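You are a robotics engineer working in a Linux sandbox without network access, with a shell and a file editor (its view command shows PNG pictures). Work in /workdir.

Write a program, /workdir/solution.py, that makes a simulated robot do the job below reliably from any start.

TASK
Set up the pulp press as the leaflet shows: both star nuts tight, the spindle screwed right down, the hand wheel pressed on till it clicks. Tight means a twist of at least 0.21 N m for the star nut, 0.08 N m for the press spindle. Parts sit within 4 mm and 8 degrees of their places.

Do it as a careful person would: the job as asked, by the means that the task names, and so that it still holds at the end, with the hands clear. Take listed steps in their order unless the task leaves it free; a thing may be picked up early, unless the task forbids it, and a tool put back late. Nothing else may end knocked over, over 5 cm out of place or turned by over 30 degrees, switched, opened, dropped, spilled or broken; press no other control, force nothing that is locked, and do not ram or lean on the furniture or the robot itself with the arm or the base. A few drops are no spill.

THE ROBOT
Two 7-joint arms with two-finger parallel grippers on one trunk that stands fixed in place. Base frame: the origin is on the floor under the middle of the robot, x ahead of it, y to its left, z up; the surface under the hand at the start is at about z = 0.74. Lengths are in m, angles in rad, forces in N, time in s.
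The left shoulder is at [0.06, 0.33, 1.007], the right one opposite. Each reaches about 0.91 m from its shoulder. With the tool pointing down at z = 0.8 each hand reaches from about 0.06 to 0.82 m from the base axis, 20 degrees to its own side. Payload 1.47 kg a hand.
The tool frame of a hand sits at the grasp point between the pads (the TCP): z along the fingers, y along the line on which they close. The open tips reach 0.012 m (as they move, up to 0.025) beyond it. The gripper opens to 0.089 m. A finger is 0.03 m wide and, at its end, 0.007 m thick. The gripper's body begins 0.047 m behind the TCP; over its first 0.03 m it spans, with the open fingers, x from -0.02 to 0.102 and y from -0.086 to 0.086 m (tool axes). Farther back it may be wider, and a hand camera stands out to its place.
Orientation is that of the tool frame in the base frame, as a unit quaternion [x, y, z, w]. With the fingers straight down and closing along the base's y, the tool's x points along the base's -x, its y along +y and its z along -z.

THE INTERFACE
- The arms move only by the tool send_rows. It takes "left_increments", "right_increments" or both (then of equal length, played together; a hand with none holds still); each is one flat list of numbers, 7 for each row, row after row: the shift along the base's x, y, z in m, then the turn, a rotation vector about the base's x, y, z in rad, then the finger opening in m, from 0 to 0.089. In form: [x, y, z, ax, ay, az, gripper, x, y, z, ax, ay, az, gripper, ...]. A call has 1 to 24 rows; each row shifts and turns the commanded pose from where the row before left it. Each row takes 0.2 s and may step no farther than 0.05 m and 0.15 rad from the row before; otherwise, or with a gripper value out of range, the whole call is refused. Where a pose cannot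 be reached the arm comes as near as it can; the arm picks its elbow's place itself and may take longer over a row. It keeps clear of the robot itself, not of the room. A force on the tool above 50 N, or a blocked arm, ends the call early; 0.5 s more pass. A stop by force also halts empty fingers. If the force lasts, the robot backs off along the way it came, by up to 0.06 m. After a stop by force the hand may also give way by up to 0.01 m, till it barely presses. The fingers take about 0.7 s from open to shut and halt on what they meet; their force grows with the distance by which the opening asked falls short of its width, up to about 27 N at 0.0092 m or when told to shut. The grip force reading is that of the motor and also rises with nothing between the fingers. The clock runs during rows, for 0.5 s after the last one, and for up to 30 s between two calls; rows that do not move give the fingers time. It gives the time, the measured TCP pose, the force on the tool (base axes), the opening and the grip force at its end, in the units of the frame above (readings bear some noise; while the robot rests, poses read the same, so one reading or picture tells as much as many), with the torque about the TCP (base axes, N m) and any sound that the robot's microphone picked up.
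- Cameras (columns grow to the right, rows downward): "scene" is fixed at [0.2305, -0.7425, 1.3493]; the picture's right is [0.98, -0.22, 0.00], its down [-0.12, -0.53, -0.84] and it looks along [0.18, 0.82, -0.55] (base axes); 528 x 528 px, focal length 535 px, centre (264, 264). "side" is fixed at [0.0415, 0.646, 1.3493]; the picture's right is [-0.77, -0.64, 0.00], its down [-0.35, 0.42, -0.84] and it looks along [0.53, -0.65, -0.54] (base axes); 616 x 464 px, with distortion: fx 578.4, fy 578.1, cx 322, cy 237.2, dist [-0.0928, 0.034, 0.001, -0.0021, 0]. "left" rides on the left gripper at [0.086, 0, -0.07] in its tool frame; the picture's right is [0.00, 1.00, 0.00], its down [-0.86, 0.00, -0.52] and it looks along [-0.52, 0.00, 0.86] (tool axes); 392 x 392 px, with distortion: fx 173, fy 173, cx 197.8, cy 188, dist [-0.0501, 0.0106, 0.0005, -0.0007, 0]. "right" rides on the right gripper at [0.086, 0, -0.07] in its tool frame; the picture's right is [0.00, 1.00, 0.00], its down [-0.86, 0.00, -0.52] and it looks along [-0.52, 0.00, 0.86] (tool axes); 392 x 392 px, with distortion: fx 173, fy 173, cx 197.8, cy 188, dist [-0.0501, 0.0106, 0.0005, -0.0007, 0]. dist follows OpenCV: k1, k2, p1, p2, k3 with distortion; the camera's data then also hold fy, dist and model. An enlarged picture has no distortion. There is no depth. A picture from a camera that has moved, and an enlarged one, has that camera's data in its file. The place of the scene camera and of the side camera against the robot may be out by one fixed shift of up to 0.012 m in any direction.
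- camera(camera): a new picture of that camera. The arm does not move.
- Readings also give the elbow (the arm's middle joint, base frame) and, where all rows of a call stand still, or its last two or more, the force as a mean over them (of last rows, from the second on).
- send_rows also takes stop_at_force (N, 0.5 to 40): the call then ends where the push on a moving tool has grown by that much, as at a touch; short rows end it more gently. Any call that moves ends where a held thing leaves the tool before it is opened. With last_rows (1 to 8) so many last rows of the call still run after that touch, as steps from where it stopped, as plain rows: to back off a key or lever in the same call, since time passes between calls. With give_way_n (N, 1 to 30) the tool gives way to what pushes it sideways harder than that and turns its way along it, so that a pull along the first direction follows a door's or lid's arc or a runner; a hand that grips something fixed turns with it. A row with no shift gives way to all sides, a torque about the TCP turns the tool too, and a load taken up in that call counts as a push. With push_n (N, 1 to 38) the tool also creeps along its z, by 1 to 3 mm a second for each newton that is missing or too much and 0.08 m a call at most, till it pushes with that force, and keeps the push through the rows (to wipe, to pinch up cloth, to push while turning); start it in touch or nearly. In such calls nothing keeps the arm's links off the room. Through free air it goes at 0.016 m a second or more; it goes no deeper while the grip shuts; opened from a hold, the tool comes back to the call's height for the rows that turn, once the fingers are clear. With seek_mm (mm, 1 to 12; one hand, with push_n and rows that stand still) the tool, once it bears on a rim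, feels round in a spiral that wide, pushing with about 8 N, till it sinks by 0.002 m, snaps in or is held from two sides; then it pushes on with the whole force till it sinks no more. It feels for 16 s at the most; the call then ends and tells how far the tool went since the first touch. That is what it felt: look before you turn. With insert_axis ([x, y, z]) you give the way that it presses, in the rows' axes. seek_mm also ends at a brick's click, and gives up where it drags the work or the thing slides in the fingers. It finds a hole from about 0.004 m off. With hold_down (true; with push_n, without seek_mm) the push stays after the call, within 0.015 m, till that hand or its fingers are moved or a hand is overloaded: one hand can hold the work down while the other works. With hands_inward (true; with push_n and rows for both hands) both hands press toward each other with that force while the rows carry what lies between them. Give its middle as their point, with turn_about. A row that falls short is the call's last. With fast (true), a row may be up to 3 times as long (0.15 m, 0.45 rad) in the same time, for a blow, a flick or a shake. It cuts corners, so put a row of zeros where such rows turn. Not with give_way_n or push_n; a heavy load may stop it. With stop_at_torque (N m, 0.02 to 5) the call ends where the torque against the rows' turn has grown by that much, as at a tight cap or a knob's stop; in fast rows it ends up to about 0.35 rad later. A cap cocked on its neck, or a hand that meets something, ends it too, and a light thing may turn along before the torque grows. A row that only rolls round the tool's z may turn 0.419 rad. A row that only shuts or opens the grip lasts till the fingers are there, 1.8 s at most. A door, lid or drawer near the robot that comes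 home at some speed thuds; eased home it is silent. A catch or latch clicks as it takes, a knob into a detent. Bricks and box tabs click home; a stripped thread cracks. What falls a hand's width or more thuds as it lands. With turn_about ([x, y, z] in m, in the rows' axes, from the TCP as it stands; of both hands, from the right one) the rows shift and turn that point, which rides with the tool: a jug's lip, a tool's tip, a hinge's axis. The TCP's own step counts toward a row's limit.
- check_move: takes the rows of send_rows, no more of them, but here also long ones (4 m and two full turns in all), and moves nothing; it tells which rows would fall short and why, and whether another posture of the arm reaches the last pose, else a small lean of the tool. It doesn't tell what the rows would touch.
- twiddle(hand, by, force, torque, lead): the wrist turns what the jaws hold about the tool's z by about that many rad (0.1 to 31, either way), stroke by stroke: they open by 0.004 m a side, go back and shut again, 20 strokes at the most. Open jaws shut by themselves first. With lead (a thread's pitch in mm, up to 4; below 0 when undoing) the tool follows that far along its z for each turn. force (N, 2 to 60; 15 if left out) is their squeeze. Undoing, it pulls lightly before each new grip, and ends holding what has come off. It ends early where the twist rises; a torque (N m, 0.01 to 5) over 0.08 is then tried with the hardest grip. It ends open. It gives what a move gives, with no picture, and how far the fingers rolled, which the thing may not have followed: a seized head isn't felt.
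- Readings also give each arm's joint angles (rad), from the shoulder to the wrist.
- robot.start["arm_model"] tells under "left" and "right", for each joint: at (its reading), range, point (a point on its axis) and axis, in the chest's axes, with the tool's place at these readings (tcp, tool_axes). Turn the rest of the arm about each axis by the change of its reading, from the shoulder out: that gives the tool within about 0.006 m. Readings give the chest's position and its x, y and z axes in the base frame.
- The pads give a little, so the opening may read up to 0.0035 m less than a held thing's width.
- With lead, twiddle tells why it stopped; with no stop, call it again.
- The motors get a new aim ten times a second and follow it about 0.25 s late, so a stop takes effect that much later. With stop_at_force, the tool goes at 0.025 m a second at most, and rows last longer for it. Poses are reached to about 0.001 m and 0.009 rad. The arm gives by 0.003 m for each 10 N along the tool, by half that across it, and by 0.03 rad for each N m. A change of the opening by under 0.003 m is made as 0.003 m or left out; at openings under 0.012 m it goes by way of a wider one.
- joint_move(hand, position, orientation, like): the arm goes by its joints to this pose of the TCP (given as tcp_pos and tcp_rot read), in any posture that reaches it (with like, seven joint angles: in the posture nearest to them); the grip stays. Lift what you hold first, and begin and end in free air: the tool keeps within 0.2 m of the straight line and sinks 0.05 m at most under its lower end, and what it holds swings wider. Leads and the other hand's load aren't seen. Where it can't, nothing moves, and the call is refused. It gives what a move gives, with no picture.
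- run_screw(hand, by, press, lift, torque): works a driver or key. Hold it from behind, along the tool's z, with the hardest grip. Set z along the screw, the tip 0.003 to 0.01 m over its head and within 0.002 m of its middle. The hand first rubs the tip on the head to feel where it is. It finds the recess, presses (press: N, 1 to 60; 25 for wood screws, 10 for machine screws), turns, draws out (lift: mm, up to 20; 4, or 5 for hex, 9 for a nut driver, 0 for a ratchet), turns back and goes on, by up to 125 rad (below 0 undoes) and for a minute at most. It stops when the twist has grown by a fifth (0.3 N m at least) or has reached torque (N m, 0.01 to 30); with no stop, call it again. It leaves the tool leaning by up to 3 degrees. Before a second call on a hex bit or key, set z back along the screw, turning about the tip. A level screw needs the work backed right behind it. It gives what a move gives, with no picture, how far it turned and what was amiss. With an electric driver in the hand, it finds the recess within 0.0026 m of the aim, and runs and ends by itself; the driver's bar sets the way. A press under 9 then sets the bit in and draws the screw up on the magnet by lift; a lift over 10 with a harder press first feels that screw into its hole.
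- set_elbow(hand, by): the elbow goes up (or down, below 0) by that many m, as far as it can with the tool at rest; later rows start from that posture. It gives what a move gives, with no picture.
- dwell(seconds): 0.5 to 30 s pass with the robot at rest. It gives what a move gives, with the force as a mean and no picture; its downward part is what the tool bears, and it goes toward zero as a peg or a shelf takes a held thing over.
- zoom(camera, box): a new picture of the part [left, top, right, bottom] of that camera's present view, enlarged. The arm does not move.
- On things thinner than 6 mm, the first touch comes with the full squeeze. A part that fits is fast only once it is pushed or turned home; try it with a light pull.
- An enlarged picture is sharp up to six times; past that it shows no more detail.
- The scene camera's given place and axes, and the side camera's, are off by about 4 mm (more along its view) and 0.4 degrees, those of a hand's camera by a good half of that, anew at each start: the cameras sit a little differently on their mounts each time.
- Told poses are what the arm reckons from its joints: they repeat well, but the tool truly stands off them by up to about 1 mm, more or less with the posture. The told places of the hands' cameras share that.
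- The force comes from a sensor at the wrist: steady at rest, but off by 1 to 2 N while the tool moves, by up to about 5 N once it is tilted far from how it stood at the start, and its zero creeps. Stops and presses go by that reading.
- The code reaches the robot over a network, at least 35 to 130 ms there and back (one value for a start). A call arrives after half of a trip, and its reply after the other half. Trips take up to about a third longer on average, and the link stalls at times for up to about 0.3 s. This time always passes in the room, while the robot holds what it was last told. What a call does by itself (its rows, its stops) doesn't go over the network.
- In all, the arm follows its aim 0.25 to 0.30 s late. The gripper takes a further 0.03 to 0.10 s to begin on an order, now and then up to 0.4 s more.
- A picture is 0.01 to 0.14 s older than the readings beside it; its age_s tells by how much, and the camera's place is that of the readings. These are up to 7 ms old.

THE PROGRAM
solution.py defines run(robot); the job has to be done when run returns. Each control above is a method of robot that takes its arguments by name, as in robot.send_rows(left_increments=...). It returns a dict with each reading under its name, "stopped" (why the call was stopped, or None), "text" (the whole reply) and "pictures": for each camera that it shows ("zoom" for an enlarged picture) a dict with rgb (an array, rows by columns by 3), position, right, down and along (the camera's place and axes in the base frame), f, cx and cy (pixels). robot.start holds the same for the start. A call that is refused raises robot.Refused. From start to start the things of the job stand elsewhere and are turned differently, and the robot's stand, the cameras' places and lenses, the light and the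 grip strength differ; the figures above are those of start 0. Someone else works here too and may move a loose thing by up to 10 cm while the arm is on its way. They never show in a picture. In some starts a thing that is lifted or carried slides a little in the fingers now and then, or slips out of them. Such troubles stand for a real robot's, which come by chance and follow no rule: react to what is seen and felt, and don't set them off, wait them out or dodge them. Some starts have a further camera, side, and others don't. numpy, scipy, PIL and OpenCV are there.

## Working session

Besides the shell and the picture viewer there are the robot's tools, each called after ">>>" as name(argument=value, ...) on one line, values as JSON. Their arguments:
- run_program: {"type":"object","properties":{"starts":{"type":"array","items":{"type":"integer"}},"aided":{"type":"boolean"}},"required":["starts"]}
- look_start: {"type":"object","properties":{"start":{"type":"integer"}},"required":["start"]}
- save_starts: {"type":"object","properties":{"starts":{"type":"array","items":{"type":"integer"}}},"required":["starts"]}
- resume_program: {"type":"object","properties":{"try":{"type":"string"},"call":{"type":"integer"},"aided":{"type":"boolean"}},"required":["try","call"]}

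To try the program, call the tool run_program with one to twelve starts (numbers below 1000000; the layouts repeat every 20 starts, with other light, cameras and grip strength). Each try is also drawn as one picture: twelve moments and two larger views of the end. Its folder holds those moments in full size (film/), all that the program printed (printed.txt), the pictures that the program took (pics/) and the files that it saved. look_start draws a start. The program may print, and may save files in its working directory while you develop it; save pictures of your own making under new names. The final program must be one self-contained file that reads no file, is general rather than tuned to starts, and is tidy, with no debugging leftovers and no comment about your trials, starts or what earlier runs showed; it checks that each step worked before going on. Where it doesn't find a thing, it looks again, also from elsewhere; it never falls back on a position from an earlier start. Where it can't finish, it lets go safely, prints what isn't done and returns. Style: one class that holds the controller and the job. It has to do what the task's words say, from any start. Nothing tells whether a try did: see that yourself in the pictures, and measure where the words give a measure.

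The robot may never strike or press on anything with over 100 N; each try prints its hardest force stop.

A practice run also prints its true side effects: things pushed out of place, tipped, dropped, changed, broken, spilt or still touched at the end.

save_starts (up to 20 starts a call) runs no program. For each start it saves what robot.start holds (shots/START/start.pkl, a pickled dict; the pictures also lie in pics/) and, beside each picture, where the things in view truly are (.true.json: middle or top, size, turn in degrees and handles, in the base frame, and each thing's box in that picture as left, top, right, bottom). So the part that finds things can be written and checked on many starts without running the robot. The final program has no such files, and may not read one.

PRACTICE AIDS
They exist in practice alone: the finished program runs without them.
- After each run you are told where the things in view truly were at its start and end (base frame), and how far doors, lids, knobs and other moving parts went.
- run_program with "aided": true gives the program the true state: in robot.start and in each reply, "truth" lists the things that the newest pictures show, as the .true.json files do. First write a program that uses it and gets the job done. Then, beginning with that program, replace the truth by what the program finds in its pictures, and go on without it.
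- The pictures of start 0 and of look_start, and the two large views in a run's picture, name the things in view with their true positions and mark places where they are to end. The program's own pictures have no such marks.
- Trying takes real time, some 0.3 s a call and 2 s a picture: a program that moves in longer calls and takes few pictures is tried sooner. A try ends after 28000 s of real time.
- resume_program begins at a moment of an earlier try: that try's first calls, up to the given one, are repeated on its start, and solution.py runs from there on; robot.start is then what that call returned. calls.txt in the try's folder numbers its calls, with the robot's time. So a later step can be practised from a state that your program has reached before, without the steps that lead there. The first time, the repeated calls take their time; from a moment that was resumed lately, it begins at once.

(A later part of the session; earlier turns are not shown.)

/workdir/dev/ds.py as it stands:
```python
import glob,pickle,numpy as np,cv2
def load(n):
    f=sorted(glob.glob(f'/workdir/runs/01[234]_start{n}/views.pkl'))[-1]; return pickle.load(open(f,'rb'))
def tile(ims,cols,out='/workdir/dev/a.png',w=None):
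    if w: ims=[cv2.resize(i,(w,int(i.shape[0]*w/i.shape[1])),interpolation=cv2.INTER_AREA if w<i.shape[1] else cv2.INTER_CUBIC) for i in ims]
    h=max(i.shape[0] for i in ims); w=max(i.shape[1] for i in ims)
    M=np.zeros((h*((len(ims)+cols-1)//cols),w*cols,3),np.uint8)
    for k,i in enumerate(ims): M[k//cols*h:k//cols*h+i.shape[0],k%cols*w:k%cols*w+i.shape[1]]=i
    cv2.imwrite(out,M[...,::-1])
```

```bash
cd /workdir; cat src/c_arm.py
```

```text
    # ------------------------------------------------------------ moving

    def call(self, control, **arguments):
        try:
            reply = getattr(self.robot, control)(**arguments)
        except self.robot.Refused as refusal:
            raise Setback(f'{control} was refused: {refusal}') from None
        if 'left_tcp_pos' in reply:
            self.now = reply
        self.clicked |= re.search('heard:.*(snap|click)', reply['text']) is not None
        return reply

    def tool(self, hand):
        return pose(self.now[hand + '_tcp_pos'], Rotation.from_quat(self.now[hand + '_tcp_rot']).as_rotvec())

    def width(self, hand):
        return self.now[hand + '_gripper_width']

    def forward(self, hand, angles):
        """The tool's poses and Jacobians for rows of joint angles."""
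        arm = self.arm[hand]
        chain = np.tile(np.eye(4), (len(angles), 1, 1))
        axes, points = [], []
        for axis, point, change in zip(arm.axes, arm.points, (angles - arm.at).T):
            axes.append(chain[:, :3, :3] @ axis)
            points.append(chain[:, :3, :3] @ point + chain[:, :3, 3])
            link = np.tile(np.eye(4), (len(angles), 1, 1))
            link[:, :3, :3] = Rotation.from_rotvec(np.outer(change, axis)).as_matrix()
            link[:, :3, 3] = point - link[:, :3, :3] @ point
            chain = chain @ link
        chain = chain @ arm.tool
        axes, levers = np.stack(axes, 1), chain[:, None, :3, 3] - np.stack(points, 1)
        return chain, np.concatenate([np.cross(axes, levers), axes], 2).transpose(0, 2, 1)

    def joints(self, hand, goals):
        """Joint angles for tool poses with the elbow up, and how far each set stays inside the limits."""
        goals, arm = np.reshape(goals, (-1, 4, 4)), self.arm[hand]
        wrist = goals[:, :3, 3] - 0.25 * goals[:, :3, 2] - arm.points[0]
        bearing, sense = np.arctan2(wrist[:, 1], wrist[:, 0]), arm.axes[0, 2]
        angles = np.tile([0, 0.1, 0, 1.9, 0, 1.2, 0], (len(goals), 1))
        angles[:, 0], angles[:, 6] = sense * bearing, sense * (bearing - yaw_of(goals)) - np.pi
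        for _ in range(30):
            tools, slopes = self.forward(hand, angles)
            slopes[:, :, 2] = 0
            miss = np.hstack([(goals - tools)[:, :3, 3], turn_between(tools, goals)])
            if np.abs(miss).max() < 1e-4:
                break
            across = slopes.transpose(0, 2, 1)
            step = (across @ np.linalg.solve(slopes @ across + 1e-4 * np.eye(6), miss[..., None]))[..., 0]
            angles += step * np.minimum(1, 0.4 / (np.abs(step).max(1, keepdims=True) + 1e-9))
        angles[:, 4::2] = wrapped(angles[:, 4::2])
        margin = np.minimum(angles - arm.limits[:, 0], arm.limits[:, 1] - angles).min(1)
        return angles, np.where(np.abs(miss).max(1) < 1e-3, margin, -1)

    def send(self, hand, rows, **options):
        """Plays rows, and tells why they were stopped, if they were."""
        for first in range(0, len(rows), 24):
            increments = {hand + '_increments': np.ravel(rows[first:first + 24]).tolist()}
            stopped = self.call('send_rows', **increments, **options)['stopped']
            if stopped:
                return stopped
        return None

    def rows_through(self, hand, path, step=0.04, turn=0.14):
        rows = []
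        for start, end in zip(path, path[1:]):
            shift, twist = (end - start)[:3, 3], turn_between(start, end)
            count = int(max(norm(shift) / step, norm(twist) / turn)) + 1
            rows += [[*shift / count, *twist / count, self.opening[hand]]] * count
        return rows

    def glide(self, hand, goal, step=0.04, **options):
        return self.send(hand, self.rows_through(hand, [self.tool(hand), goal], step), **options)

    def arrived(self, hand, goal, stopped):
        tool = self.tool(hand)
        if stopped or norm((tool - goal)[:3, 3]) > 0.008 or norm(turn_between(tool, goal)) > 0.06:
            raise Setback(f'the {hand} hand did not get there ({stopped or "out of reach"})')

    def move(self, hand, goal, step=0.04, exact=False, **options):
        """Goes in a straight line; with exact, makes up for what it fell short."""
        self.arrived(hand, goal, self.glide(hand, goal, step, **options))
        if exact:
            self.arrived(hand, goal, self.glide(hand, goal))

    def jump(self, hand, goal):
        angles, margin = self.joints(hand, goal)
        if margin[0] < -0.05:
            raise Setback(f'the {hand} hand cannot reach {goal[:3, 3].round(2)}')
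        reply = self.call('joint_move', hand=hand, position=goal[:3, 3].tolist(), like=angles[0].tolist(),
                          orientation=Rotation.from_matrix(goal[:3, :3]).as_quat().tolist())
        self.arrived(hand, goal, reply['stopped'])

    def grip(self, hand, opening):
        self.opening[hand] = min(opening, WIDE_OPEN)
        self.send(hand, [[0, 0, 0, 0, 0, 0, self.opening[hand]]])

    def raised(self, tools, load=np.zeros((0, 3)), spare=0.0):
        """Tool poses lifted till the hand, and a load given by its points, pass over everything."""
        top = max([TABLE + ROD_TOP] + [surface(item)[:, 2].max() for item in self.things if item.placed])
        lowest = (tools[..., 2, :3] @ np.vstack([HAND_POINTS, load]).T).min(-1) + tools[..., 2, 3]
        lifted = tools.copy()
        lifted[..., 2, 3] += np.maximum(top + 0.02 + spare - lowest, 0)
        return lifted

    def rise(self, hand):
        """Takes the empty hand up to where it can travel, drawing it in where it must."""
        goal = self.raised(self.tool(hand), spare=0.035)
        inward = (self.arm[hand].points[0] - goal[:3, 3]) * (1, 1, 0)
        if goal[2, 3] - self.tool(hand)[2, 3] > 0.004:
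            ways = np.array([shifted(goal, share * inward) for share in (0, 0.02, 0.05, 0.1)])
            self.glide(hand, ways[(self.joints(hand, ways)[1] > -0.1).argmax()])

    def park(self, hand):
        if hand not in self.parked:
            self.rise(hand)
            self.jump(hand, spin(np.pi, (0.25, 0.46 * SIDE[hand], 1.05)) @ DOWN)
            self.parked.add(hand)

    def travel(self, hand, goal, opening=WIDE_OPEN):
        """Brings the empty hand to a pose from above, with the other one out of the way."""
        self.park(HANDS[1 - HANDS.index(hand)])
        self.parked.discard(hand)
        self.rise(hand)
        ways = np.array([self.raised(goal, spare=spare) for spare in (0.035, 0.02, 0)])
        self.jump(hand, ways[(self.joints(hand, ways)[1] > 0).argmax()])
        self.opening[hand] = min(opening, WIDE_OPEN)
        self.move(hand, goal, exact=True)

    def carry(self, hand, goal, load):
        """Brings a load to a pose from above, along the way that the joints would take."""
        start, end = self.raised(np.array([self.tool(hand), goal]), load)
        self.move(hand, start, 0.025)
        angles = self.joints(hand, [start, end])[0]
        path = self.forward(hand, np.linspace(*angles, int(np.abs(np.diff(angles, axis=0)).max() / 0.09) + 2))[0]
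        path = [self.tool(hand), *self.raised(path[1:-1], load), end]
        stopped = self.send(hand, self.rows_through(hand, path))
        if not stopped and np.abs(self.now[hand + '_joint angles'] - angles[1]).max() > 0.35:
            self.jump(hand, end)
        self.arrived(hand, end, stopped)
        self.move(hand, goal, 0.025, exact=True)

    # ------------------------------------------------------------ planning

    def clearance(self, tools, solids, points):
        """How near the given solids of the hand come to the points, at each tool pose."""
        middles, halves = (np.array([solid[index] for solid in solids]) for index in (0, 1))
        gaps = np.full(len(tools), 0.03)
        for index, tool in enumerate(tools):
            local = (points - tool[:3, 3]) @ tool[:3, :3]
            local = local[((local > (middles - halves).min(0) - 0.03) & (local < (middles + halves).max(0) + 0.03)).all(1)]
            if len(local):
                outside = np.maximum(np.abs(local[:, None] - middles) - halves, 0)
                gaps[index] = min(0.03, np.sqrt((outside ** 2).sum(2).min()))
        return gaps

    def strain(self, hand, tools, opening, others, lifts):
        """What speaks against each tool pose; infinite where it cannot be. lifts: the same poses, raised."""
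        margin = self.joints(hand, np.concatenate([tools, lifts]))[1].reshape(2, -1).min(0)
        lowest = (tools[:, 2, :3] @ HAND_POINTS[HAND_POINTS[:, 2] < -0.04].T).min(1) + tools[:, 2, 3]
        able = (margin > 0) & (lowest > TABLE + 0.008)
        cost = np.full(len(tools), np.inf)
        if able.any():
            tools, solids = tools[able], gripper(opening)
            near = others[norm(others - tools[0, :3, 3], axis=1) < 0.4]
            gap = np.minimum(self.clearance(tools, solids[:4], near), self.clearance(tools, solids[4:], near) - 0.002)
            points = HAND_POINTS @ np.swapaxes(tools[:, :3, :3], 1, 2) + tools[:, None, :3, 3]
            height = points[..., 2] - TABLE
            crowding = ((self.clutter_at(points) > height) * np.exp(-height / 0.07)).mean(1)
            shunned = sum(3 * (norm(turn_between(tools, tool), axis=1) < 0.3) for side, tool in self.shunned
                          if side == hand and norm((tool - tools[0])[:3, 3]) < 0.05)
            astray = np.maximum(-SIDE[hand] * tools[:, 1, 3] - 0.05, 0)
            cost[able] = (np.where(gap > 0.001, 6 * np.exp(-gap / 0.003), np.inf) + 40 * crowding + shunned + 8 * astray
                          + 4 * np.arccos(np.clip(-tools[:, 2, 2], -1, 1)) ** 2 + np.exp(-margin[able] / 0.15))
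        return cost

    def obstacles(self, *apart):
        return np.concatenate([surface(item) for item in self.things if not any(item is own for own in apart)])

    @staticmethod
    def pinch(point, yaw, tilt, width, depth=0.0, roll=0.0):
        """A tool pose, tilted about the closing line, whose pads reach that far beyond a point."""
        aside = np.clip(0.012 * np.sin(tilt), -0.006, 0.006)
        tool = spin(yaw, point) @ pose(turn=(roll, 0, 0)) @ pose(turn=(0, tilt, 0)) @ DOWN
        return tool @ pose((aside, 0, depth - tip_of(width)))

    def upright_grasps(self, item, tilts=TILTS):
        hold = HOLDS[item.kind]
        return np.array([item.pose @ self.pinch((x, y, hold.reach + 0.009 * abs(np.sin(tilt))), yaw, tilt, hold.width)
                         for tilt in tilts for x, y, yaw in hold.sites])

    def crosswise_grasps(self, item, along, width, radius):
        """Grasps across a lying thing, at a point along its axis."""
        axis, point = item.pose[:3, 2], apply(item.pose, (0, 0, along))
        yaw = np.arctan2(axis[1], axis[0])
        tools = []
        for flip, tilt, roll in grid([0, np.pi], np.linspace(-0.8, 0.8, 9), [0, -0.2, 0.2]):
            room = radius - 0.002 - 0.009 * abs(np.sin(tilt)) - (width / 2 + 0.007) * abs(roll)
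            if room > 0.003:
                tools.append(self.pinch(point, yaw + flip, tilt, width, min(room / np.cos(tilt), 0.01), roll))
        return np.array(tools)

    def grasps(self, item):
        """Tool poses at which a part can be taken for fitting it."""
        width = HOLDS[item.kind].width
        if lean_of(item.pose) < 0.5:
            return self.upright_grasps(item)
        return self.crosswise_grasps(item, 0 if item.kind == 'spindle' else 0.07, width, width / 2)

    @staticmethod
    def face_grasps(item):
        """Grasps of a lying spindle by the two faces of its collar, which need no room beside it."""
        back = 0.0072 + tip_of(COLLAR)
        tools = np.array([item.pose @ spin(angle) @ pose((aside, -back, 0), (-np.pi / 2, 0, 0)) @ spin(flip)
                          for angle, aside, flip in grid(np.arange(36) * TURN / 36, np.linspace(-0.008, 0.008, 5), [0, np.pi])])
        return tools[tools[:, 2, 2] < -0.75]

    def plan(self, item, grasps, width, seats, sight, prices=0):
        """The cheapest way to take a part by one of the grasps and to bring it to one of the seats."""
        others, own = self.obstacles(item), surface(item)
        body = self.clearance(grasps, gripper(WIDE_OPEN)[6:], own) > 0.003
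        loads = [apply(inv(grasp), own[::5]) for grasp in grasps]
        lifts = np.array([self.raised(grasp, load) for grasp, load in zip(grasps, loads)])
        picks = []
        for hand in HANDS:
            for play, price in ((0.016, 0), (0.008, 1)):
                opening = min(width + play, WIDE_OPEN)
                costs = self.strain(hand, grasps, opening, others, lifts) + price
                picks += [(cost, index, hand, opening) for index, cost in enumerate(costs)
                          if np.isfinite(cost) and body[index]]
        best, judged = None, set()
        for cost, index, hand, opening in sorted(picks):
            if best and cost >= best.cost:
                break
            tools = seats @ inv(item.pose) @ grasps[index]
            sameness = hand, np.sort(tools[:, :3, 2:].round(4), axis=0).tobytes(), np.sort(tools[:, 0, 0].round(3)).tobytes()
            if sameness in judged:
                continue
            above = self.raised(shifted(tools, (0, 0, sight)), loads[index])
            judged.add(sameness)
            costs = self.strain(hand, tools, min(width + 0.01, WIDE_OPEN), others, above) + prices
            if np.isfinite(costs.min()) and (not best or cost + costs.min() < best.cost):
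                best = SimpleNamespace(cost=cost + costs.min(), hand=hand, opening=opening, width=width,
                                       held=inv(grasps[index]) @ item.pose, seat=seats[costs.argmin()])
        return best

    def free_seats(self, item):
        """Poses of a part at an open spot of the table that both hands reach."""
        cells = grid(np.arange(0.3, 0.66, 0.01), np.arange(-0.3, 0.3, 0.01))
        busy = np.vstack([self.obstacles(item)[:, :2], np.argwhere(self.clutter > 0) * MAP_CELL + MAP_CORNER])
        reach = np.max([norm(cells - arm.points[0, :2], axis=1) for arm in self.arm.values()], axis=0)
        room = np.minimum(cKDTree(busy).query(cells)[0], 0.09) - 0.1 * np.maximum(reach, 0.6)
        room -= 0.01 * norm(cells - item.pose[:2, 3], axis=1)
        points = surface(item)
        middle = (*(points.min(0) + points.max(0))[:2] / 2, points[:, 2].min())
        return np.array([spin(yaw, (*cells[room.argmax()], TABLE)) @ shifted(item.pose, np.negative(middle))
                         for yaw in np.arange(12) * TURN / 12])

    def plan_strokes(self, item, travel):
        """The hand, and its poses along the longest arc over which it can turn a part clockwise."""
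        others, hold, best = self.obstacles(item), HOLDS[item.kind], None
        yaws = -np.arange(72) * TURN / 72
        for tilt in (0, 0.12, -0.12, 0.24, -0.24, 0.36, -0.36):
            point = item.pose[:3, 3] + (0, 0, hold.reach + 0.009 * abs(np.sin(tilt)))
            tools = np.array([self.pinch(point, yaw, tilt, hold.width) for yaw in yaws])
            for hand in HANDS:
                cost = self.strain(hand, shifted(tools, (0, 0, -travel)), hold.width + 0.012, others, self.raised(tools))
                for first in np.flatnonzero((cost < 3) & ~(np.roll(cost, 1) < 3)):
                    count = min((np.roll(cost, -first) < 3).argmin(), 37 if tilt else 62)
                    worth = count * (0.5 if tilt else 1) - 20 * abs(tilt)
                    if count > 10 and (not best or worth > best[0]):
                        best = worth, hand, np.roll(tools, -first, axis=0)[:count]
            if best and best[0] > 20:
                break
        if not best:
            raise Setback(f'there is no room to turn the {item.kind}')
        return best[1:]
```

```bash
cd /workdir; cat src/d_job.py src/z_tail.py
```

```text
    # ------------------------------------------------------------ looking about

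    @staticmethod
    def camera_pose(picture):
        matrix = pose(picture['position'])
        matrix[:3, :3] = np.column_stack([picture['right'], picture['down'], picture['along']])
        return matrix

    def snap(self, hand, box):
        picture = self.call('zoom', camera=hand, box=[float(edge) for edge in box])['pictures']['zoom']
        return self.make_view(hand, picture['rgb'], self.camera_pose(picture), picture['f'],
                              (picture['cx'], picture['cy']), self.tool(hand), self.width(hand))

    def look(self, hand, points, border=0.01):
        """An enlarged picture that takes in the points."""
        optics = self.optics[hand]
        local = apply(inv(self.tool(hand) @ optics.mount), points)
        depth = np.maximum(local[:, 2:], 0.02)
        pixels = optics.centre + optics.focal * local[:, :2] / depth
        low = np.clip((pixels - optics.focal * border / depth).min(0), 0, optics.size)
        high = np.clip((pixels + optics.focal * border / depth).max(0), 0, optics.size)
        half = np.clip((high - low).max() / 2, optics.size / 12, optics.size / 2)
        middle = np.clip((low + high) / 2, half, optics.size - half)
        return self.snap(hand, [*middle - half, *middle + half])

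    def lookout(self, hand, point, roll, height):
        """An upright tool pose as nearly over a point as the arm comes, with the wrist rolled so far."""
        shoulder = self.arm[hand].points[0, :2]
        away = point[:2] - shoulder
        place = shoulder + away * np.clip(norm(away), 0.26, 0.63) / norm(away)
        return spin(np.arctan2(away[1], away[0]) + np.pi + roll, (*place, height)) @ DOWN

    def nearer_hand(self, point):
        return 'left' if point[1] > 0 else 'right'

    def survey(self, hand, shift=0.0):
        """Pictures of the hand's half of the table."""
        views, size = [], self.optics[hand].size
        for x, y in ((0.36, 0.30), (0.56, 0.30), (0.58, 0.10), (0.40, 0.08)):
            self.travel(hand, spin(-SIDE[hand] * np.pi / 2, (x + shift, SIDE[hand] * (y + shift), 1.04)) @ DOWN)
            views += [self.snap(hand, np.array(box) * size) for box in ((0, 0, 0.56, 0.56), (0.44, 0, 1, 0.56))]
        self.learn_table_colour(hand, views)
        return views

    def calibrate(self, hand, stand):
        """Looks at the stand from all round, to learn how the camera sits and where the stand is."""
        views = []
        for roll, height in ((-2.4, 1.0), (-0.8, 0.97), (0.8, 1.0), (2.4, 0.97)):
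            self.travel(hand, self.lookout(hand, stand.pose[:3, 3], roll, height))
            views.append(self.look(hand, surface(stand)))
        trials = []
        for along, nod in grid([0, -0.004, 0.004], [0, -0.005, 0.005]):
            self.camera_error[hand] = np.array([0, 0, along, nod, 0, 0])
            seen = self.fit(stand, views, (0.01, 0.01, 0, 0, 0, 0.1), reach=0.004, calibrate=True)
            trials.append((seen.quality, seen.pose, self.camera_error[hand]))
        quality, stand.pose, self.camera_error[hand] = max(trials, key=lambda trial: trial[0])
        if quality < 0.45:
            raise Setback('the stand is not where it seemed to be')
        return views

    def take_stock(self, shift):
        """Finds the stand, the parts and all else that stands on the table."""
        views = self.survey('right', shift) + self.survey('left', shift)
        self.things = []
        self.things = self.find('stand', views, *WORK_AREA)
        if not self.things:
            raise Setback('the stand is not to be seen')
        for hand in HANDS:
            views += self.calibrate(hand, self.things[0])
        for kind, count in STOCK.items():
            self.things += [item for item in self.find(kind, views, *WORK_AREA, count) if item.quality > 0.4]
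        self.map_clutter(views)

    def search_table(self, kind, shift):
        """Goes over the whole table again for a part that is missing."""
        for side in HANDS if kind in ('cup', 'pan', 'basket', 'plate') else HANDS[::-1]:
            found = self.find(kind, self.survey(side, shift), *WORK_AREA)
            if found and found[0].quality > 0.4:
                self.things += found
                return found[0]
        raise Setback(f'the {kind} is not to be seen')

    def recheck(self, item, views, span):
        """Brings a loose part's pose up to date if the pictures show it within that span."""
        middle = item.pose[:2, 3]
        seen = self.find(item.kind, views, middle - span, middle + span, apart=item)
        seen = max(seen + [self.confirm(item, views, item)], key=lambda other: other.quality)
        if seen.quality > 0.5:
            item.pose = seen.pose
        return seen.quality > 0.5

    def inspect(self, item):
        """Looks closely at a loose part from two sides, and round about it if it has gone."""
        for span in (0.02, 0.13, 0.02):
            middle = item.pose[:3, 3]
            hand, views = self.nearer_hand(middle), []
            for roll in (-1.4, 1.4):
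                self.travel(hand, self.lookout(hand, middle, roll, 0.97 + 0.4 * span))
                views.append(self.look(hand, surface(item), span))
            if self.recheck(item, views, span):
                if span < 0.1:
                    return
            elif span > 0.1:
                break
        self.ghosts.append(item)
        self.things = [other for other in self.things if other is not item]
        raise Setback(f'the {item.kind} is not where it seemed to be')

    def host(self, step):
        """The thing that a part goes onto."""
        if step.host == 'rods':
            return thing('rods', self.things[0].pose)
        return next(item for item in self.things if item.kind == step.host and (item.placed or item is self.things[0]))

    @staticmethod
    def seat_on(host, step):
        return spin(yaw_of(host.pose), host.pose[:3, 3]) @ pose(step.seat)

    # ------------------------------------------------------------ taking and setting down

    def check_hold(self, plan):
        if abs(self.width(plan.hand) - plan.width) > 0.0035:
            self.load = None
            raise Setback(f'the {plan.hand} hand does not hold the part')

    def pick(self, item, plan):
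        """Takes a part as planned, after a last look at it, and lifts it clear."""
        hand, believed = plan.hand, item.pose
        grasp = item.pose @ inv(plan.held)
        self.travel(hand, shifted(grasp, (0, 0, max(0.06, 0.88 - grasp[2, 3]))), plan.opening)
        view = self.look(hand, surface(item))
        if lean_of(item.pose) > 0.5:
            seen = self.fit(item, [view], (0.001, 0.001, 0.0005, 0.02, 0.02, 0.03), screens=self.screens(item))
            found, item.pose = seen.quality > 0.4, seen.pose
        else:
            found = self.recheck(item, [view], 0.008)
        if not found or norm((item.pose - believed)[:3, 3]) > 0.008:
            raise Setback(f'the {item.kind} has moved')
        if not item.shape.period and lean_of(item.pose) < 0.5 or item.kind == 'nut':
            item.pose = shifted(believed, (item.pose - believed)[:3, 3])
        elif item.kind == 'beam' and abs(wrapped(yaw_of(item.pose) - yaw_of(believed))) > 2:
            item.pose = item.pose @ spin(np.pi)
        grasp = item.pose @ inv(plan.held)
        self.shunned.append((hand, grasp))
        self.move(hand, shifted(grasp, (0, 0, 0.05)))
        self.move(hand, grasp, 0.005, exact=True, stop_at_force=10)
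        plan.held = inv(self.tool(hand)) @ item.pose
        plan.held[1, 3] = (inv(grasp) @ item.pose)[1, 3]
        self.grip(hand, 0)
        self.check_hold(plan)
        self.load = SimpleNamespace(item=item, plan=plan, home=item.pose)
        self.move(hand, shifted(self.tool(hand), (0, 0, 0.04)), 0.01)
        self.check_hold(plan)
        self.shunned.pop()

    def bring(self, item, plan, place):
        self.carry(plan.hand, place @ inv(plan.held), apply(plan.held, item.shape.skin))
        self.check_hold(plan)

    def see_load(self, item, plan):
        """Measures how the part sits in the fingers, where it may have slid or swung."""
        tool = self.tool(plan.hand)
        guess = thing(item.kind, tool @ plan.held)
        views = [self.look(plan.hand, surface(guess))]
        seen = self.fit(guess, views, (0.001, 0.0005, 0.001, 0.01, 0.02, 0.01), tool, 0.002)
        for slide in (0.003, 0.006, 0.009, 0.012):
            slid = thing(item.kind, shifted(guess.pose, (0, 0, -slide)))
            other = self.fit(slid, views, (0.001, 0.0005, 0.002, 0.01, 0.1, 0.01), tool, 0.002)
            if other.quality > seen.quality + 0.1:
                seen = other
        if seen.quality > 0.4:
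            plan.held = inv(tool) @ seen.pose

    def see_seat(self, item, plan, step):
        """Measures where the part has to go, with the camera that also sees the part."""
        host = self.host(step)
        seat = self.seat_on(host, step)
        points = apply(host.pose, host.shape.edges[:, 0])
        if item.kind != 'beam':
            points = points[norm((points - seat[:3, 3])[:, :2], axis=1) < (0.1 if item.kind == 'pan' else 0.06)]
        screens = self.screens(item, host) + [(self.tool(plan.hand) @ plan.held, item.shape.solids)]
        if step.host == 'rods':
            screens = screens[1:]
        seen = self.fit(host, [self.look(plan.hand, points, 0.015)], (0.0015, 0.0015, 0, 0, 0, 0.01), screens=screens)
        if seen.quality < 0.35:
            raise Setback(f'the {step.host} is not where it was')
        return self.seat_on(seen, step) @ inv(seat) @ plan.seat

    def lower(self, plan, seat, entry, seek=False):
        """Lowers the load till it bears on something; tells whether it is then down on its seat."""
        hand, goal = plan.hand, seat @ inv(plan.held)
        self.move(hand, shifted(goal, (0, 0, entry + 0.006)), 0.015, exact=True)
        self.glide(hand, shifted(goal, (0, 0, -0.004)), 0.003, stop_at_force=7)
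        self.check_hold(plan)
        if seek and self.tool(hand)[2, 3] - goal[2, 3] > 0.0035:
            self.send(hand, [[0] * 7] * 2, push_n=8, seek_mm=4, insert_axis=[0, 0, -1])
            depth = goal[2, 3] - 0.004 - self.tool(hand)[2, 3]
            self.glide(hand, shifted(self.tool(hand), (0, 0, depth)), 0.003, stop_at_force=7)
            self.check_hold(plan)
        return self.tool(hand)[2, 3] - goal[2, 3] < 0.0035

    def release(self, item, plan):
        hand = plan.hand
        item.pose = self.tool(hand) @ plan.held
        self.grip(hand, plan.width + 0.01)
        self.load = None
        self.move(hand, shifted(self.tool(hand), (0, 0, 0.04)), 0.015)

    def set_down(self, item, plan, place):
        self.bring(item, plan, shifted(place, (0, 0, 0.05)))
        self.lower(plan, place, 0.03)
        self.release(item, plan)

    def recover(self):
        """Gets back to empty hands in free air; what is still held goes back where it came from."""
        try:
            if self.load:
                self.check_hold(self.load.plan)
                self.set_down(self.load.item, self.load.plan, self.load.home)
        except Setback:
            if self.load:
                hand = self.load.plan.hand
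                self.glide(hand, shifted(self.tool(hand), (0, 0, -0.3)), 0.004, stop_at_force=7)
                self.grip(hand, self.width(hand) + 0.01)
        self.load = None
        for hand in set(HANDS) - self.parked:
            if self.opening[hand] == 0:
                self.grip(hand, self.width(hand) + 0.01)
            self.rise(hand)

    # ------------------------------------------------------------ the steps

    def plan_shunt(self, item, step):
        """A way to lay a part on an open spot, turned so that it can be taken from there for fitting."""
        seats, home, prices = self.free_seats(item), item.pose, []
        for item.pose in seats:
            onward = self.plan_step(item, step)
            prices.append(onward.cost if onward else np.inf)
        item.pose = home
        plans = [self.plan(item, self.grasps(item), HOLDS[item.kind].width, seats, 0.05, prices)]
        if item.kind == 'spindle' and lean_of(item.pose) > 0.5:
            plans.append(self.plan(item, self.face_grasps(item), COLLAR, seats, 0.05, prices))
        return min(filter(None, plans), key=lambda plan: plan.cost, default=None)

    def plan_step(self, item, step):
        period = item.shape.period if item.kind in ('pan', 'beam') else TURN / 24
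        seat = self.seat_on(self.host(step), step)
        seats = np.array([seat @ spin(yaw) for yaw in np.arange(0, TURN - 0.01, period)])
        return self.plan(item, self.grasps(item), HOLDS[item.kind].width, seats, step.sight)

    def fit_part(self, item, step):
        """Takes a part, puts it on its seat and makes sure that it sits there."""
        plan = self.plan_step(item, step)
        if not plan or plan.cost > 7:
            detour = self.plan_shunt(item, step)
            if detour and (not plan or detour.cost + 1 < plan.cost):
                self.pick(item, detour)
                self.set_down(item, detour, detour.seat)
                self.inspect(item)
                plan = self.plan_step(item, step)
        if not plan:
            raise Setback(f'the {item.kind} cannot be brought to its place')
        self.pick(item, plan)
        self.shunned.append((plan.hand, plan.seat @ inv(plan.held)))
        self.bring(item, plan, shifted(plan.seat, (0, 0, step.sight)))
        for attempt in range(3):
            self.see_load(item, plan)
            seat = self.see_seat(item, plan, step)
            if self.lower(plan, seat, step.entry, seek=attempt > 0):
                break
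            self.move(plan.hand, shifted(seat, (0, 0, step.sight)) @ inv(plan.held), 0.01, exact=True)
        else:
            raise Setback(f'the {item.kind} does not go down')
        self.shunned.pop()
        self.release(item, plan)
        self.check_seat(item, plan.hand, seat)

    def check_seat(self, item, hand, seat):
        self.move(hand, self.tool(hand))
        views = [self.look(hand, apply(seat, item.shape.skin))]
        turns = np.arange(3) * TURN / 18 if item.kind == 'nut' else [0]
        seen = max((self.fit(thing(item.kind, seat @ spin(turn)), views, (0.002, 0.002, 0.001, 0.03, 0.03, 0.2),
                             screens=self.screens(item)) for turn in turns), key=lambda other: other.quality)
        if seen.quality < 0.4 or norm((seen.pose - seat)[:3, 3]) > 0.0035 or lean_of(seen.pose) > 0.1:
            raise Setback(f'the {item.kind} does not sit as it should')
        item.pose, item.placed = spin(yaw_of(seen.pose), (*seen.pose[:2, 3], seat[2, 3])), True

    def stroke(self, hand, arc, sink, pace, torque):
        """Grips, turns along the arc while sinking, and lets go; gives the angle turned and whether
        the twist rose by that torque."""
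        path = [shifted(tool, (0, 0, -share * sink)) for tool, share in zip(arc, np.linspace(0, 1, len(arc)))]
        self.grip(hand, 0)
        stopped = self.send(hand, self.arc_rows(hand, path, pace), stop_at_torque=torque)
        return (yaw_of(arc[0]) - yaw_of(self.tool(hand)) + 0.2) % TURN - 0.2, bool(stopped)

    def arc_rows(self, hand, path, pace):
        """Rows along poses that lie round one upright axis, each of at most that angle."""
        upright = lean_of(path[0]) < 0.03
        every = int((min(pace, 0.4) if upright else min(pace, 0.14)) / (TURN / 72)) or 1
        path = list(path[:-1:every]) + [path[-1]]
        return self.rows_through(hand, path, turn=min(pace, 0.41) if upright else min(pace, 0.14))

    def screw(self, item):
        """Turns a nut or the spindle down, stroke by stroke, till it is tight."""
        thread, width = THREADS[item.kind], HOLDS[item.kind].width
        hand, arc = self.plan_strokes(item, thread.travel)
        top = item.pose
        self.travel(hand, shifted(arc[0], (0, 0, 0.045)), width + 0.012)
        seen = self.fit(item, [self.look(hand, surface(item))], (0.001, 0.001, 0, 0, 0, 0.1), screens=self.screens(item))
        arc = shifted(arc, (seen.pose - top)[:3, 3] * (seen.quality > 0.5))
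        turned, firm = 0.0, 0
        while firm < thread.proofs:
            if turned > 3 * TURN + 1.5 * thread.travel / thread.lead:
                raise Setback(f'the {item.kind} does not get tight')
            depth = min(turned * thread.lead, thread.travel)
            start = shifted(arc, (0, 0, -depth))
            self.move(hand, start[0], 0.005, exact=True)
            sink = min((len(arc) - 1) * TURN / 72 * thread.lead, thread.travel - depth)
            angle, stopped = self.stroke(hand, start, sink, 0.41 if turned < thread.free else 0.07, thread.touch)
            if abs(self.width(hand) - width) > 0.0035:
                raise Setback(f'the {item.kind} is not between the fingers')
            turned += angle
            self.swing_back(hand, start, width)
            while stopped and firm < thread.proofs:
                self.move(hand, shifted(arc[0], (0, 0, -min(turned * thread.lead, thread.travel))), 0.005, exact=True)
                stopped = self.tighten(hand, item, arc)
                firm = firm + 1 if stopped else 0
                self.swing_back(hand, start, width)
        item.pose = shifted(top, (0, 0, -thread.travel))
        self.move(hand, shifted(self.tool(hand), (0, 0, 0.05)), 0.015)

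    def swing_back(self, hand, arc, width):
        self.grip(hand, width + 0.012)
        here = self.tool(hand)
        index = np.abs(wrapped(yaw_of(arc) - yaw_of(here))).argmin()
        if index:
            self.send(hand, self.arc_rows(hand, arc[index::-1], 0.41))

    def tighten(self, hand, item, arc):
        """Turns on by small steps with the full grip; tells whether the twist asked for was felt."""
        thread, axis = THREADS[item.kind], item.pose[:3, 3]
        rest = self.twist(hand, axis)
        self.grip(hand, 0)
        twists = []
        for _ in range(int(min(thread.sweep, (len(arc) - 1) * TURN / 72) / thread.nudge)):
            here = self.tool(hand)
            self.glide(hand, spin(-thread.nudge, axis) @ shifted(here, -axis))
            twists.append(self.twist(hand, axis) - rest)
            if min(twists[-2:]) > thread.most and len(twists) > 1:
                break
        return max(twists) > thread.tight and np.mean(twists[-5:]) > thread.tight / 3

    def twist(self, hand, axis):
        """The torque on the tool about the upright through a point."""
        lever = self.tool(hand)[:3, 3] - axis
        return (self.now[hand + '_wrist_torque'] + np.cross(lever, self.now[hand + '_force']))[2]

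    def press_home(self, item):
        """Presses on the wheel's hub with the shut fingers till it clicks."""
        hub = apply(item.pose, (0, 0, 0.015))
        tools = np.array([self.pinch(hub, yaw, tilt, 0) for tilt in (0, 0.12, -0.12, 0.24, -0.24)
                          for yaw in np.arange(24) * TURN / 24])
        costs = np.array([self.strain(hand, tools, 0, self.obstacles(item), self.raised(tools)) for hand in HANDS])
        if not np.isfinite(costs.min()):
            raise Setback('the hand wheel is out of reach')
        hand, tool = HANDS[costs.min(1).argmin()], tools[costs.min(0).argmin()]
        self.travel(hand, shifted(tool, (0, 0, 0.03)), 0)
        self.grip(hand, 0)
        self.move(hand, shifted(tool, (0, 0, 0.005)), 0.01, exact=True)
        self.send(hand, [[0] * 7] * 15, push_n=38)
        self.move(hand, shifted(tool, (0, 0, 0.04)), 0.015)
        if not self.clicked:
            raise Setback('the hand wheel did not click')

    def place(self, step):
        """Does one step of the leaflet, with fresh tries after a setback."""
        item, self.clicked = None, False
        for attempt in range(7):
            try:
                if not (item and item.placed):
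                    loose = [other for other in self.things if other.kind == step.kind and not other.placed]
                    item = loose[0] if loose else self.search_table(step.kind, 0.02 * (attempt % 3 - 1))
                    if attempt or item.kind == 'spindle':
                        self.inspect(item)
                    self.fit_part(item, step)
                if step.kind in THREADS:
                    self.screw(item)
                if step.kind == 'wheel' and not self.clicked:
                    self.press_home(item)
                return True
            except Setback as setback:
                print(f'{step.kind}: {setback}')
                self.recover()
        return False

    def prepare(self):
        for hand in HANDS:
            self.rise(hand)
        for shift in (0, 0.03, -0.03):
            try:
                self.take_stock(shift)
                return True
            except Setback as setback:
                print(setback)
        return False

    def work(self):
        left = list(STEPS)
        try:
            if self.prepare():
                while left and self.place(left[0]):
                    left.pop(0)
            for hand in HANDS:
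                self.park(hand)
        except Setback as setback:
            print(setback)
        print('Not done: ' + ', '.join(step.kind for step in left) if left else 'The press is set up.')


def run(robot):
    PressJob(robot).work()
```

```bash
cd /workdir; cat dev/tail.py dev/build.sh dev/m.py; ls; ls tries | tail -30
```

```text
import time, pickle, os
np.set_printoptions(precision=4, suppress=True, linewidth=200)
NAME={'press stand':'stand','catch cup':'cup','spouted pan':'pan','pulp basket':'basket','pressing plate':'plate','press column':'column','press beam':'beam','star nut':'nut','press spindle':'spindle','hand wheel':'wheel','peg board':'peg board'}
class Dev(PressJob):
    n=0; truth=[]; ncall=0
    def log(s,*a):
        open('log.txt','a').write(f"[{s.ncall} {s.now['time_s']:.0f}] "+' '.join(map(str,a))+'\n')
    def call(s,control,**k):
        s.ncall+=1
        r=super().call(control,**k)
        if r.get('truth'): s.truth=r['truth']
        x=[l for l in r['text'].split('\n') if re.match('heard|stopped|note|warn',l) or 'reach' in l or 'short' in l or 'felt' in l]
        if x or r['stopped']: s.log('   ',control,{a:b for a,b in k.items() if 'incr' not in a and a not in('like','orientation','position')},str(x)[:300])
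        return r
    def snap(s,hand,box):
        p=s.call('zoom',camera=hand,box=[float(e) for e in box])['pictures']['zoom']
        a=(hand,p['rgb'],s.camera_pose(p),p['f'],(p['cx'],p['cy']),s.tool(hand),s.width(hand))
        v=s.make_view(*a); v.rgb=p['rgb']; v.id=s.ncall
        with open('views.pkl','ab') as f: pickle.dump(dict(id=s.ncall,args=(a[0],cv2.imencode('.png',a[1])[1],*a[2:]),err=s.camera_error[hand],table=dict(s.table_colour),things=[(t.kind,t.pose,t.placed) for t in s.things],truth=s.truth),f)
        return v
    def off(s,it):
        c=apply(it.pose,{'stand':(0,-.029,.084),'rods':(0,-.029,.084),'pan':(0,-.015,.012),'spindle':(0,0,-.013),'cup':(0,0,.02),'basket':(0,0,.03),'plate':(0,0,.015),'column':(0,0,.043),'beam':(0,0,.0095),'nut':(0,0,.009),'wheel':(0,0,.008)}.get(it.kind,(0,0,.02)))
        T=[t for t in s.truth if NAME.get(t['name'])==it.kind.replace('rods','stand')]
        if not T: return ''
        t=min(T,key=lambda t:norm(c-t['centre'])); return f"off {((c-t['centre'])*1000).round(1)} tilt {t['tilt']}"
    tag=''
    def fit(s,item,views,slack,*a,**k):
        r=super().fit(item,views,slack,*a,**k)
        if s.tag: s.fits.append((item,r,views))
        return r
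    def traced(s,tag,f,*a):
        s.tag=tag; s.fits=[]
        try: return f(*a)
        finally:
            s.tag=''
            if s.fits:
                g,r,vs=max(s.fits,key=lambda x:x[1].quality); g0=s.fits[0][0] if tag in('load','seat','check') else g
                s.log(tag,r.kind,'q %.2f'%r.quality,r.pose[:3,3],'d',((r.pose-g0.pose)[:3,3]*1000).round(1),'rot',np.degrees(turn_between(g0.pose,r.pose)).round(1),s.off(r))
                for v in vs[:2]:
                    im=cv2.resize(v.rgb,None,fx=1.25,fy=1.25,interpolation=cv2.INTER_CUBIC)
                    for u in s.project(v,apply(r.pose,s.outline(r.shape,apply(inv(r.pose),s.eye(v)[:3,3]))[:,0])):
                        if abs(u).max()<1e4: cv2.circle(im,(int(u[0]*20-8),int(u[1]*20-8)),18,(255,0,255),-1,cv2.LINE_AA,4)
                    cv2.putText(im,f'{v.id} {tag} {r.kind} {r.quality:.2f}',(4,18),0,.6,(255,255,0),2)
                    cv2.imwrite(f'f{v.id:04d}_{tag}_{r.kind}.jpg',im[...,::-1])
    def see_load(s,*a): return s.traced('load',super().see_load,*a)
    def see_seat(s,*a): return s.traced('seat',super().see_seat,*a)
    def check_seat(s,*a): return s.traced('check',super().check_seat,*a)
    def recheck(s,*a): return s.traced('look',super().recheck,*a)
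    def take_stock(s,*a):
        super().take_stock(*a); s.log('cal',{h:(e*1000).round(1) for h,e in s.camera_error.items()})
        s.log('stock',[(t.kind,round(float(t.quality),2),t.pose[:3,3].round(3).tolist()) for t in s.things]); s.keep()
    def keep(s):
        pickle.dump({k:v for k,v in s.__dict__.items() if k in('opening','camera_error','table_colour','clutter','parked')}|dict(things=[(t.kind,t.pose,t.placed) for t in s.things],ncall=s.ncall),open(f'state{s.ncall}.pkl','wb'))
    def pick(s,item,plan):
        d=lambda T:int(np.degrees(np.arccos(np.clip(-T[2,2],-1,1)))+.5)
        s.log('PICK',item.kind,plan.hand,'w',plan.width,'tilt',d(item.pose@inv(plan.held)),d(plan.seat@inv(plan.held)),'cost %.1f'%plan.cost,item.pose[:3,3],'->',plan.seat[:3,3])
        try: super().pick(item,plan)
        finally: s.log('  width',s.width(plan.hand))
    def lower(s,plan,seat,entry,seek=False):
        r=super().lower(plan,seat,entry,seek); s.log('lower',r,'seek'*seek,'miss',((s.tool(plan.hand)@plan.held-seat)[:3,3]*1000).round(1),'F',s.now[plan.hand+'_force']); return r
    def stroke(s,hand,arc,*a):
        r=super().stroke(hand,arc,*a); s.log('stroke',hand,len(arc),'%.2f'%r[0],r[1],'z',s.tool(hand)[2,3],'F',s.now[hand+'_force'],'T',s.now[hand+'_wrist_torque'],'w',s.width(hand)); return r
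    def twist(s,*a):
        r=super().twist(*a); s.tw.append(round(float(r),2)); return r
    def tighten(s,*a):
        s.tw=[]; r=super().tighten(*a); s.log('tighten',r,s.tw,s.width(a[0])); return r
    def recover(s):
        import sys; s.log('SETBACK',sys.exc_info()[1]); super().recover()
    def place(s,step):
        s.log('STEP',step.kind); s.keep(); return super().place(step)
    def prepare(s):
        f='/workdir/dev/resume.pkl'
        if s.now['time_s']>0:
            d=pickle.load(open(f,'rb')); s.things=[]
            for k,p,pl in d.pop('things'): t=thing(k,p); t.placed=pl; s.things.append(t)
            s.__dict__.update(d); return True
        return super().prepare()

def run(robot):
    j=Dev(robot); t=time.time()
    try: j.work()
    finally: j.log('END real %.0f'%(time.time()-t))
#!/bin/bash
cd /workdir
cat src/a_shapes.py src/b0_head.py src/b_vision.py src/c_arm.py src/d_job.py > dev/core.py
if [ "$1" = final ]; then cat dev/core.py src/z_tail.py > solution.py; else cat dev/core.py dev/tail.py > solution.py; fi
python -m py_compile solution.py
import sys,glob,cv2; sys.path.insert(0,'/workdir/dev')
from ds import tile
fs=[f for a in sys.argv[3:] for f in sorted(glob.glob(a))]
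tile([cv2.imread(f)[...,::-1] for f in fs],int(sys.argv[1]),w=int(sys.argv[2]))
__pycache__
dev
pics
runs
shots
solution.py
src
start0ls: cannot access 'tries': No such file or directory
```

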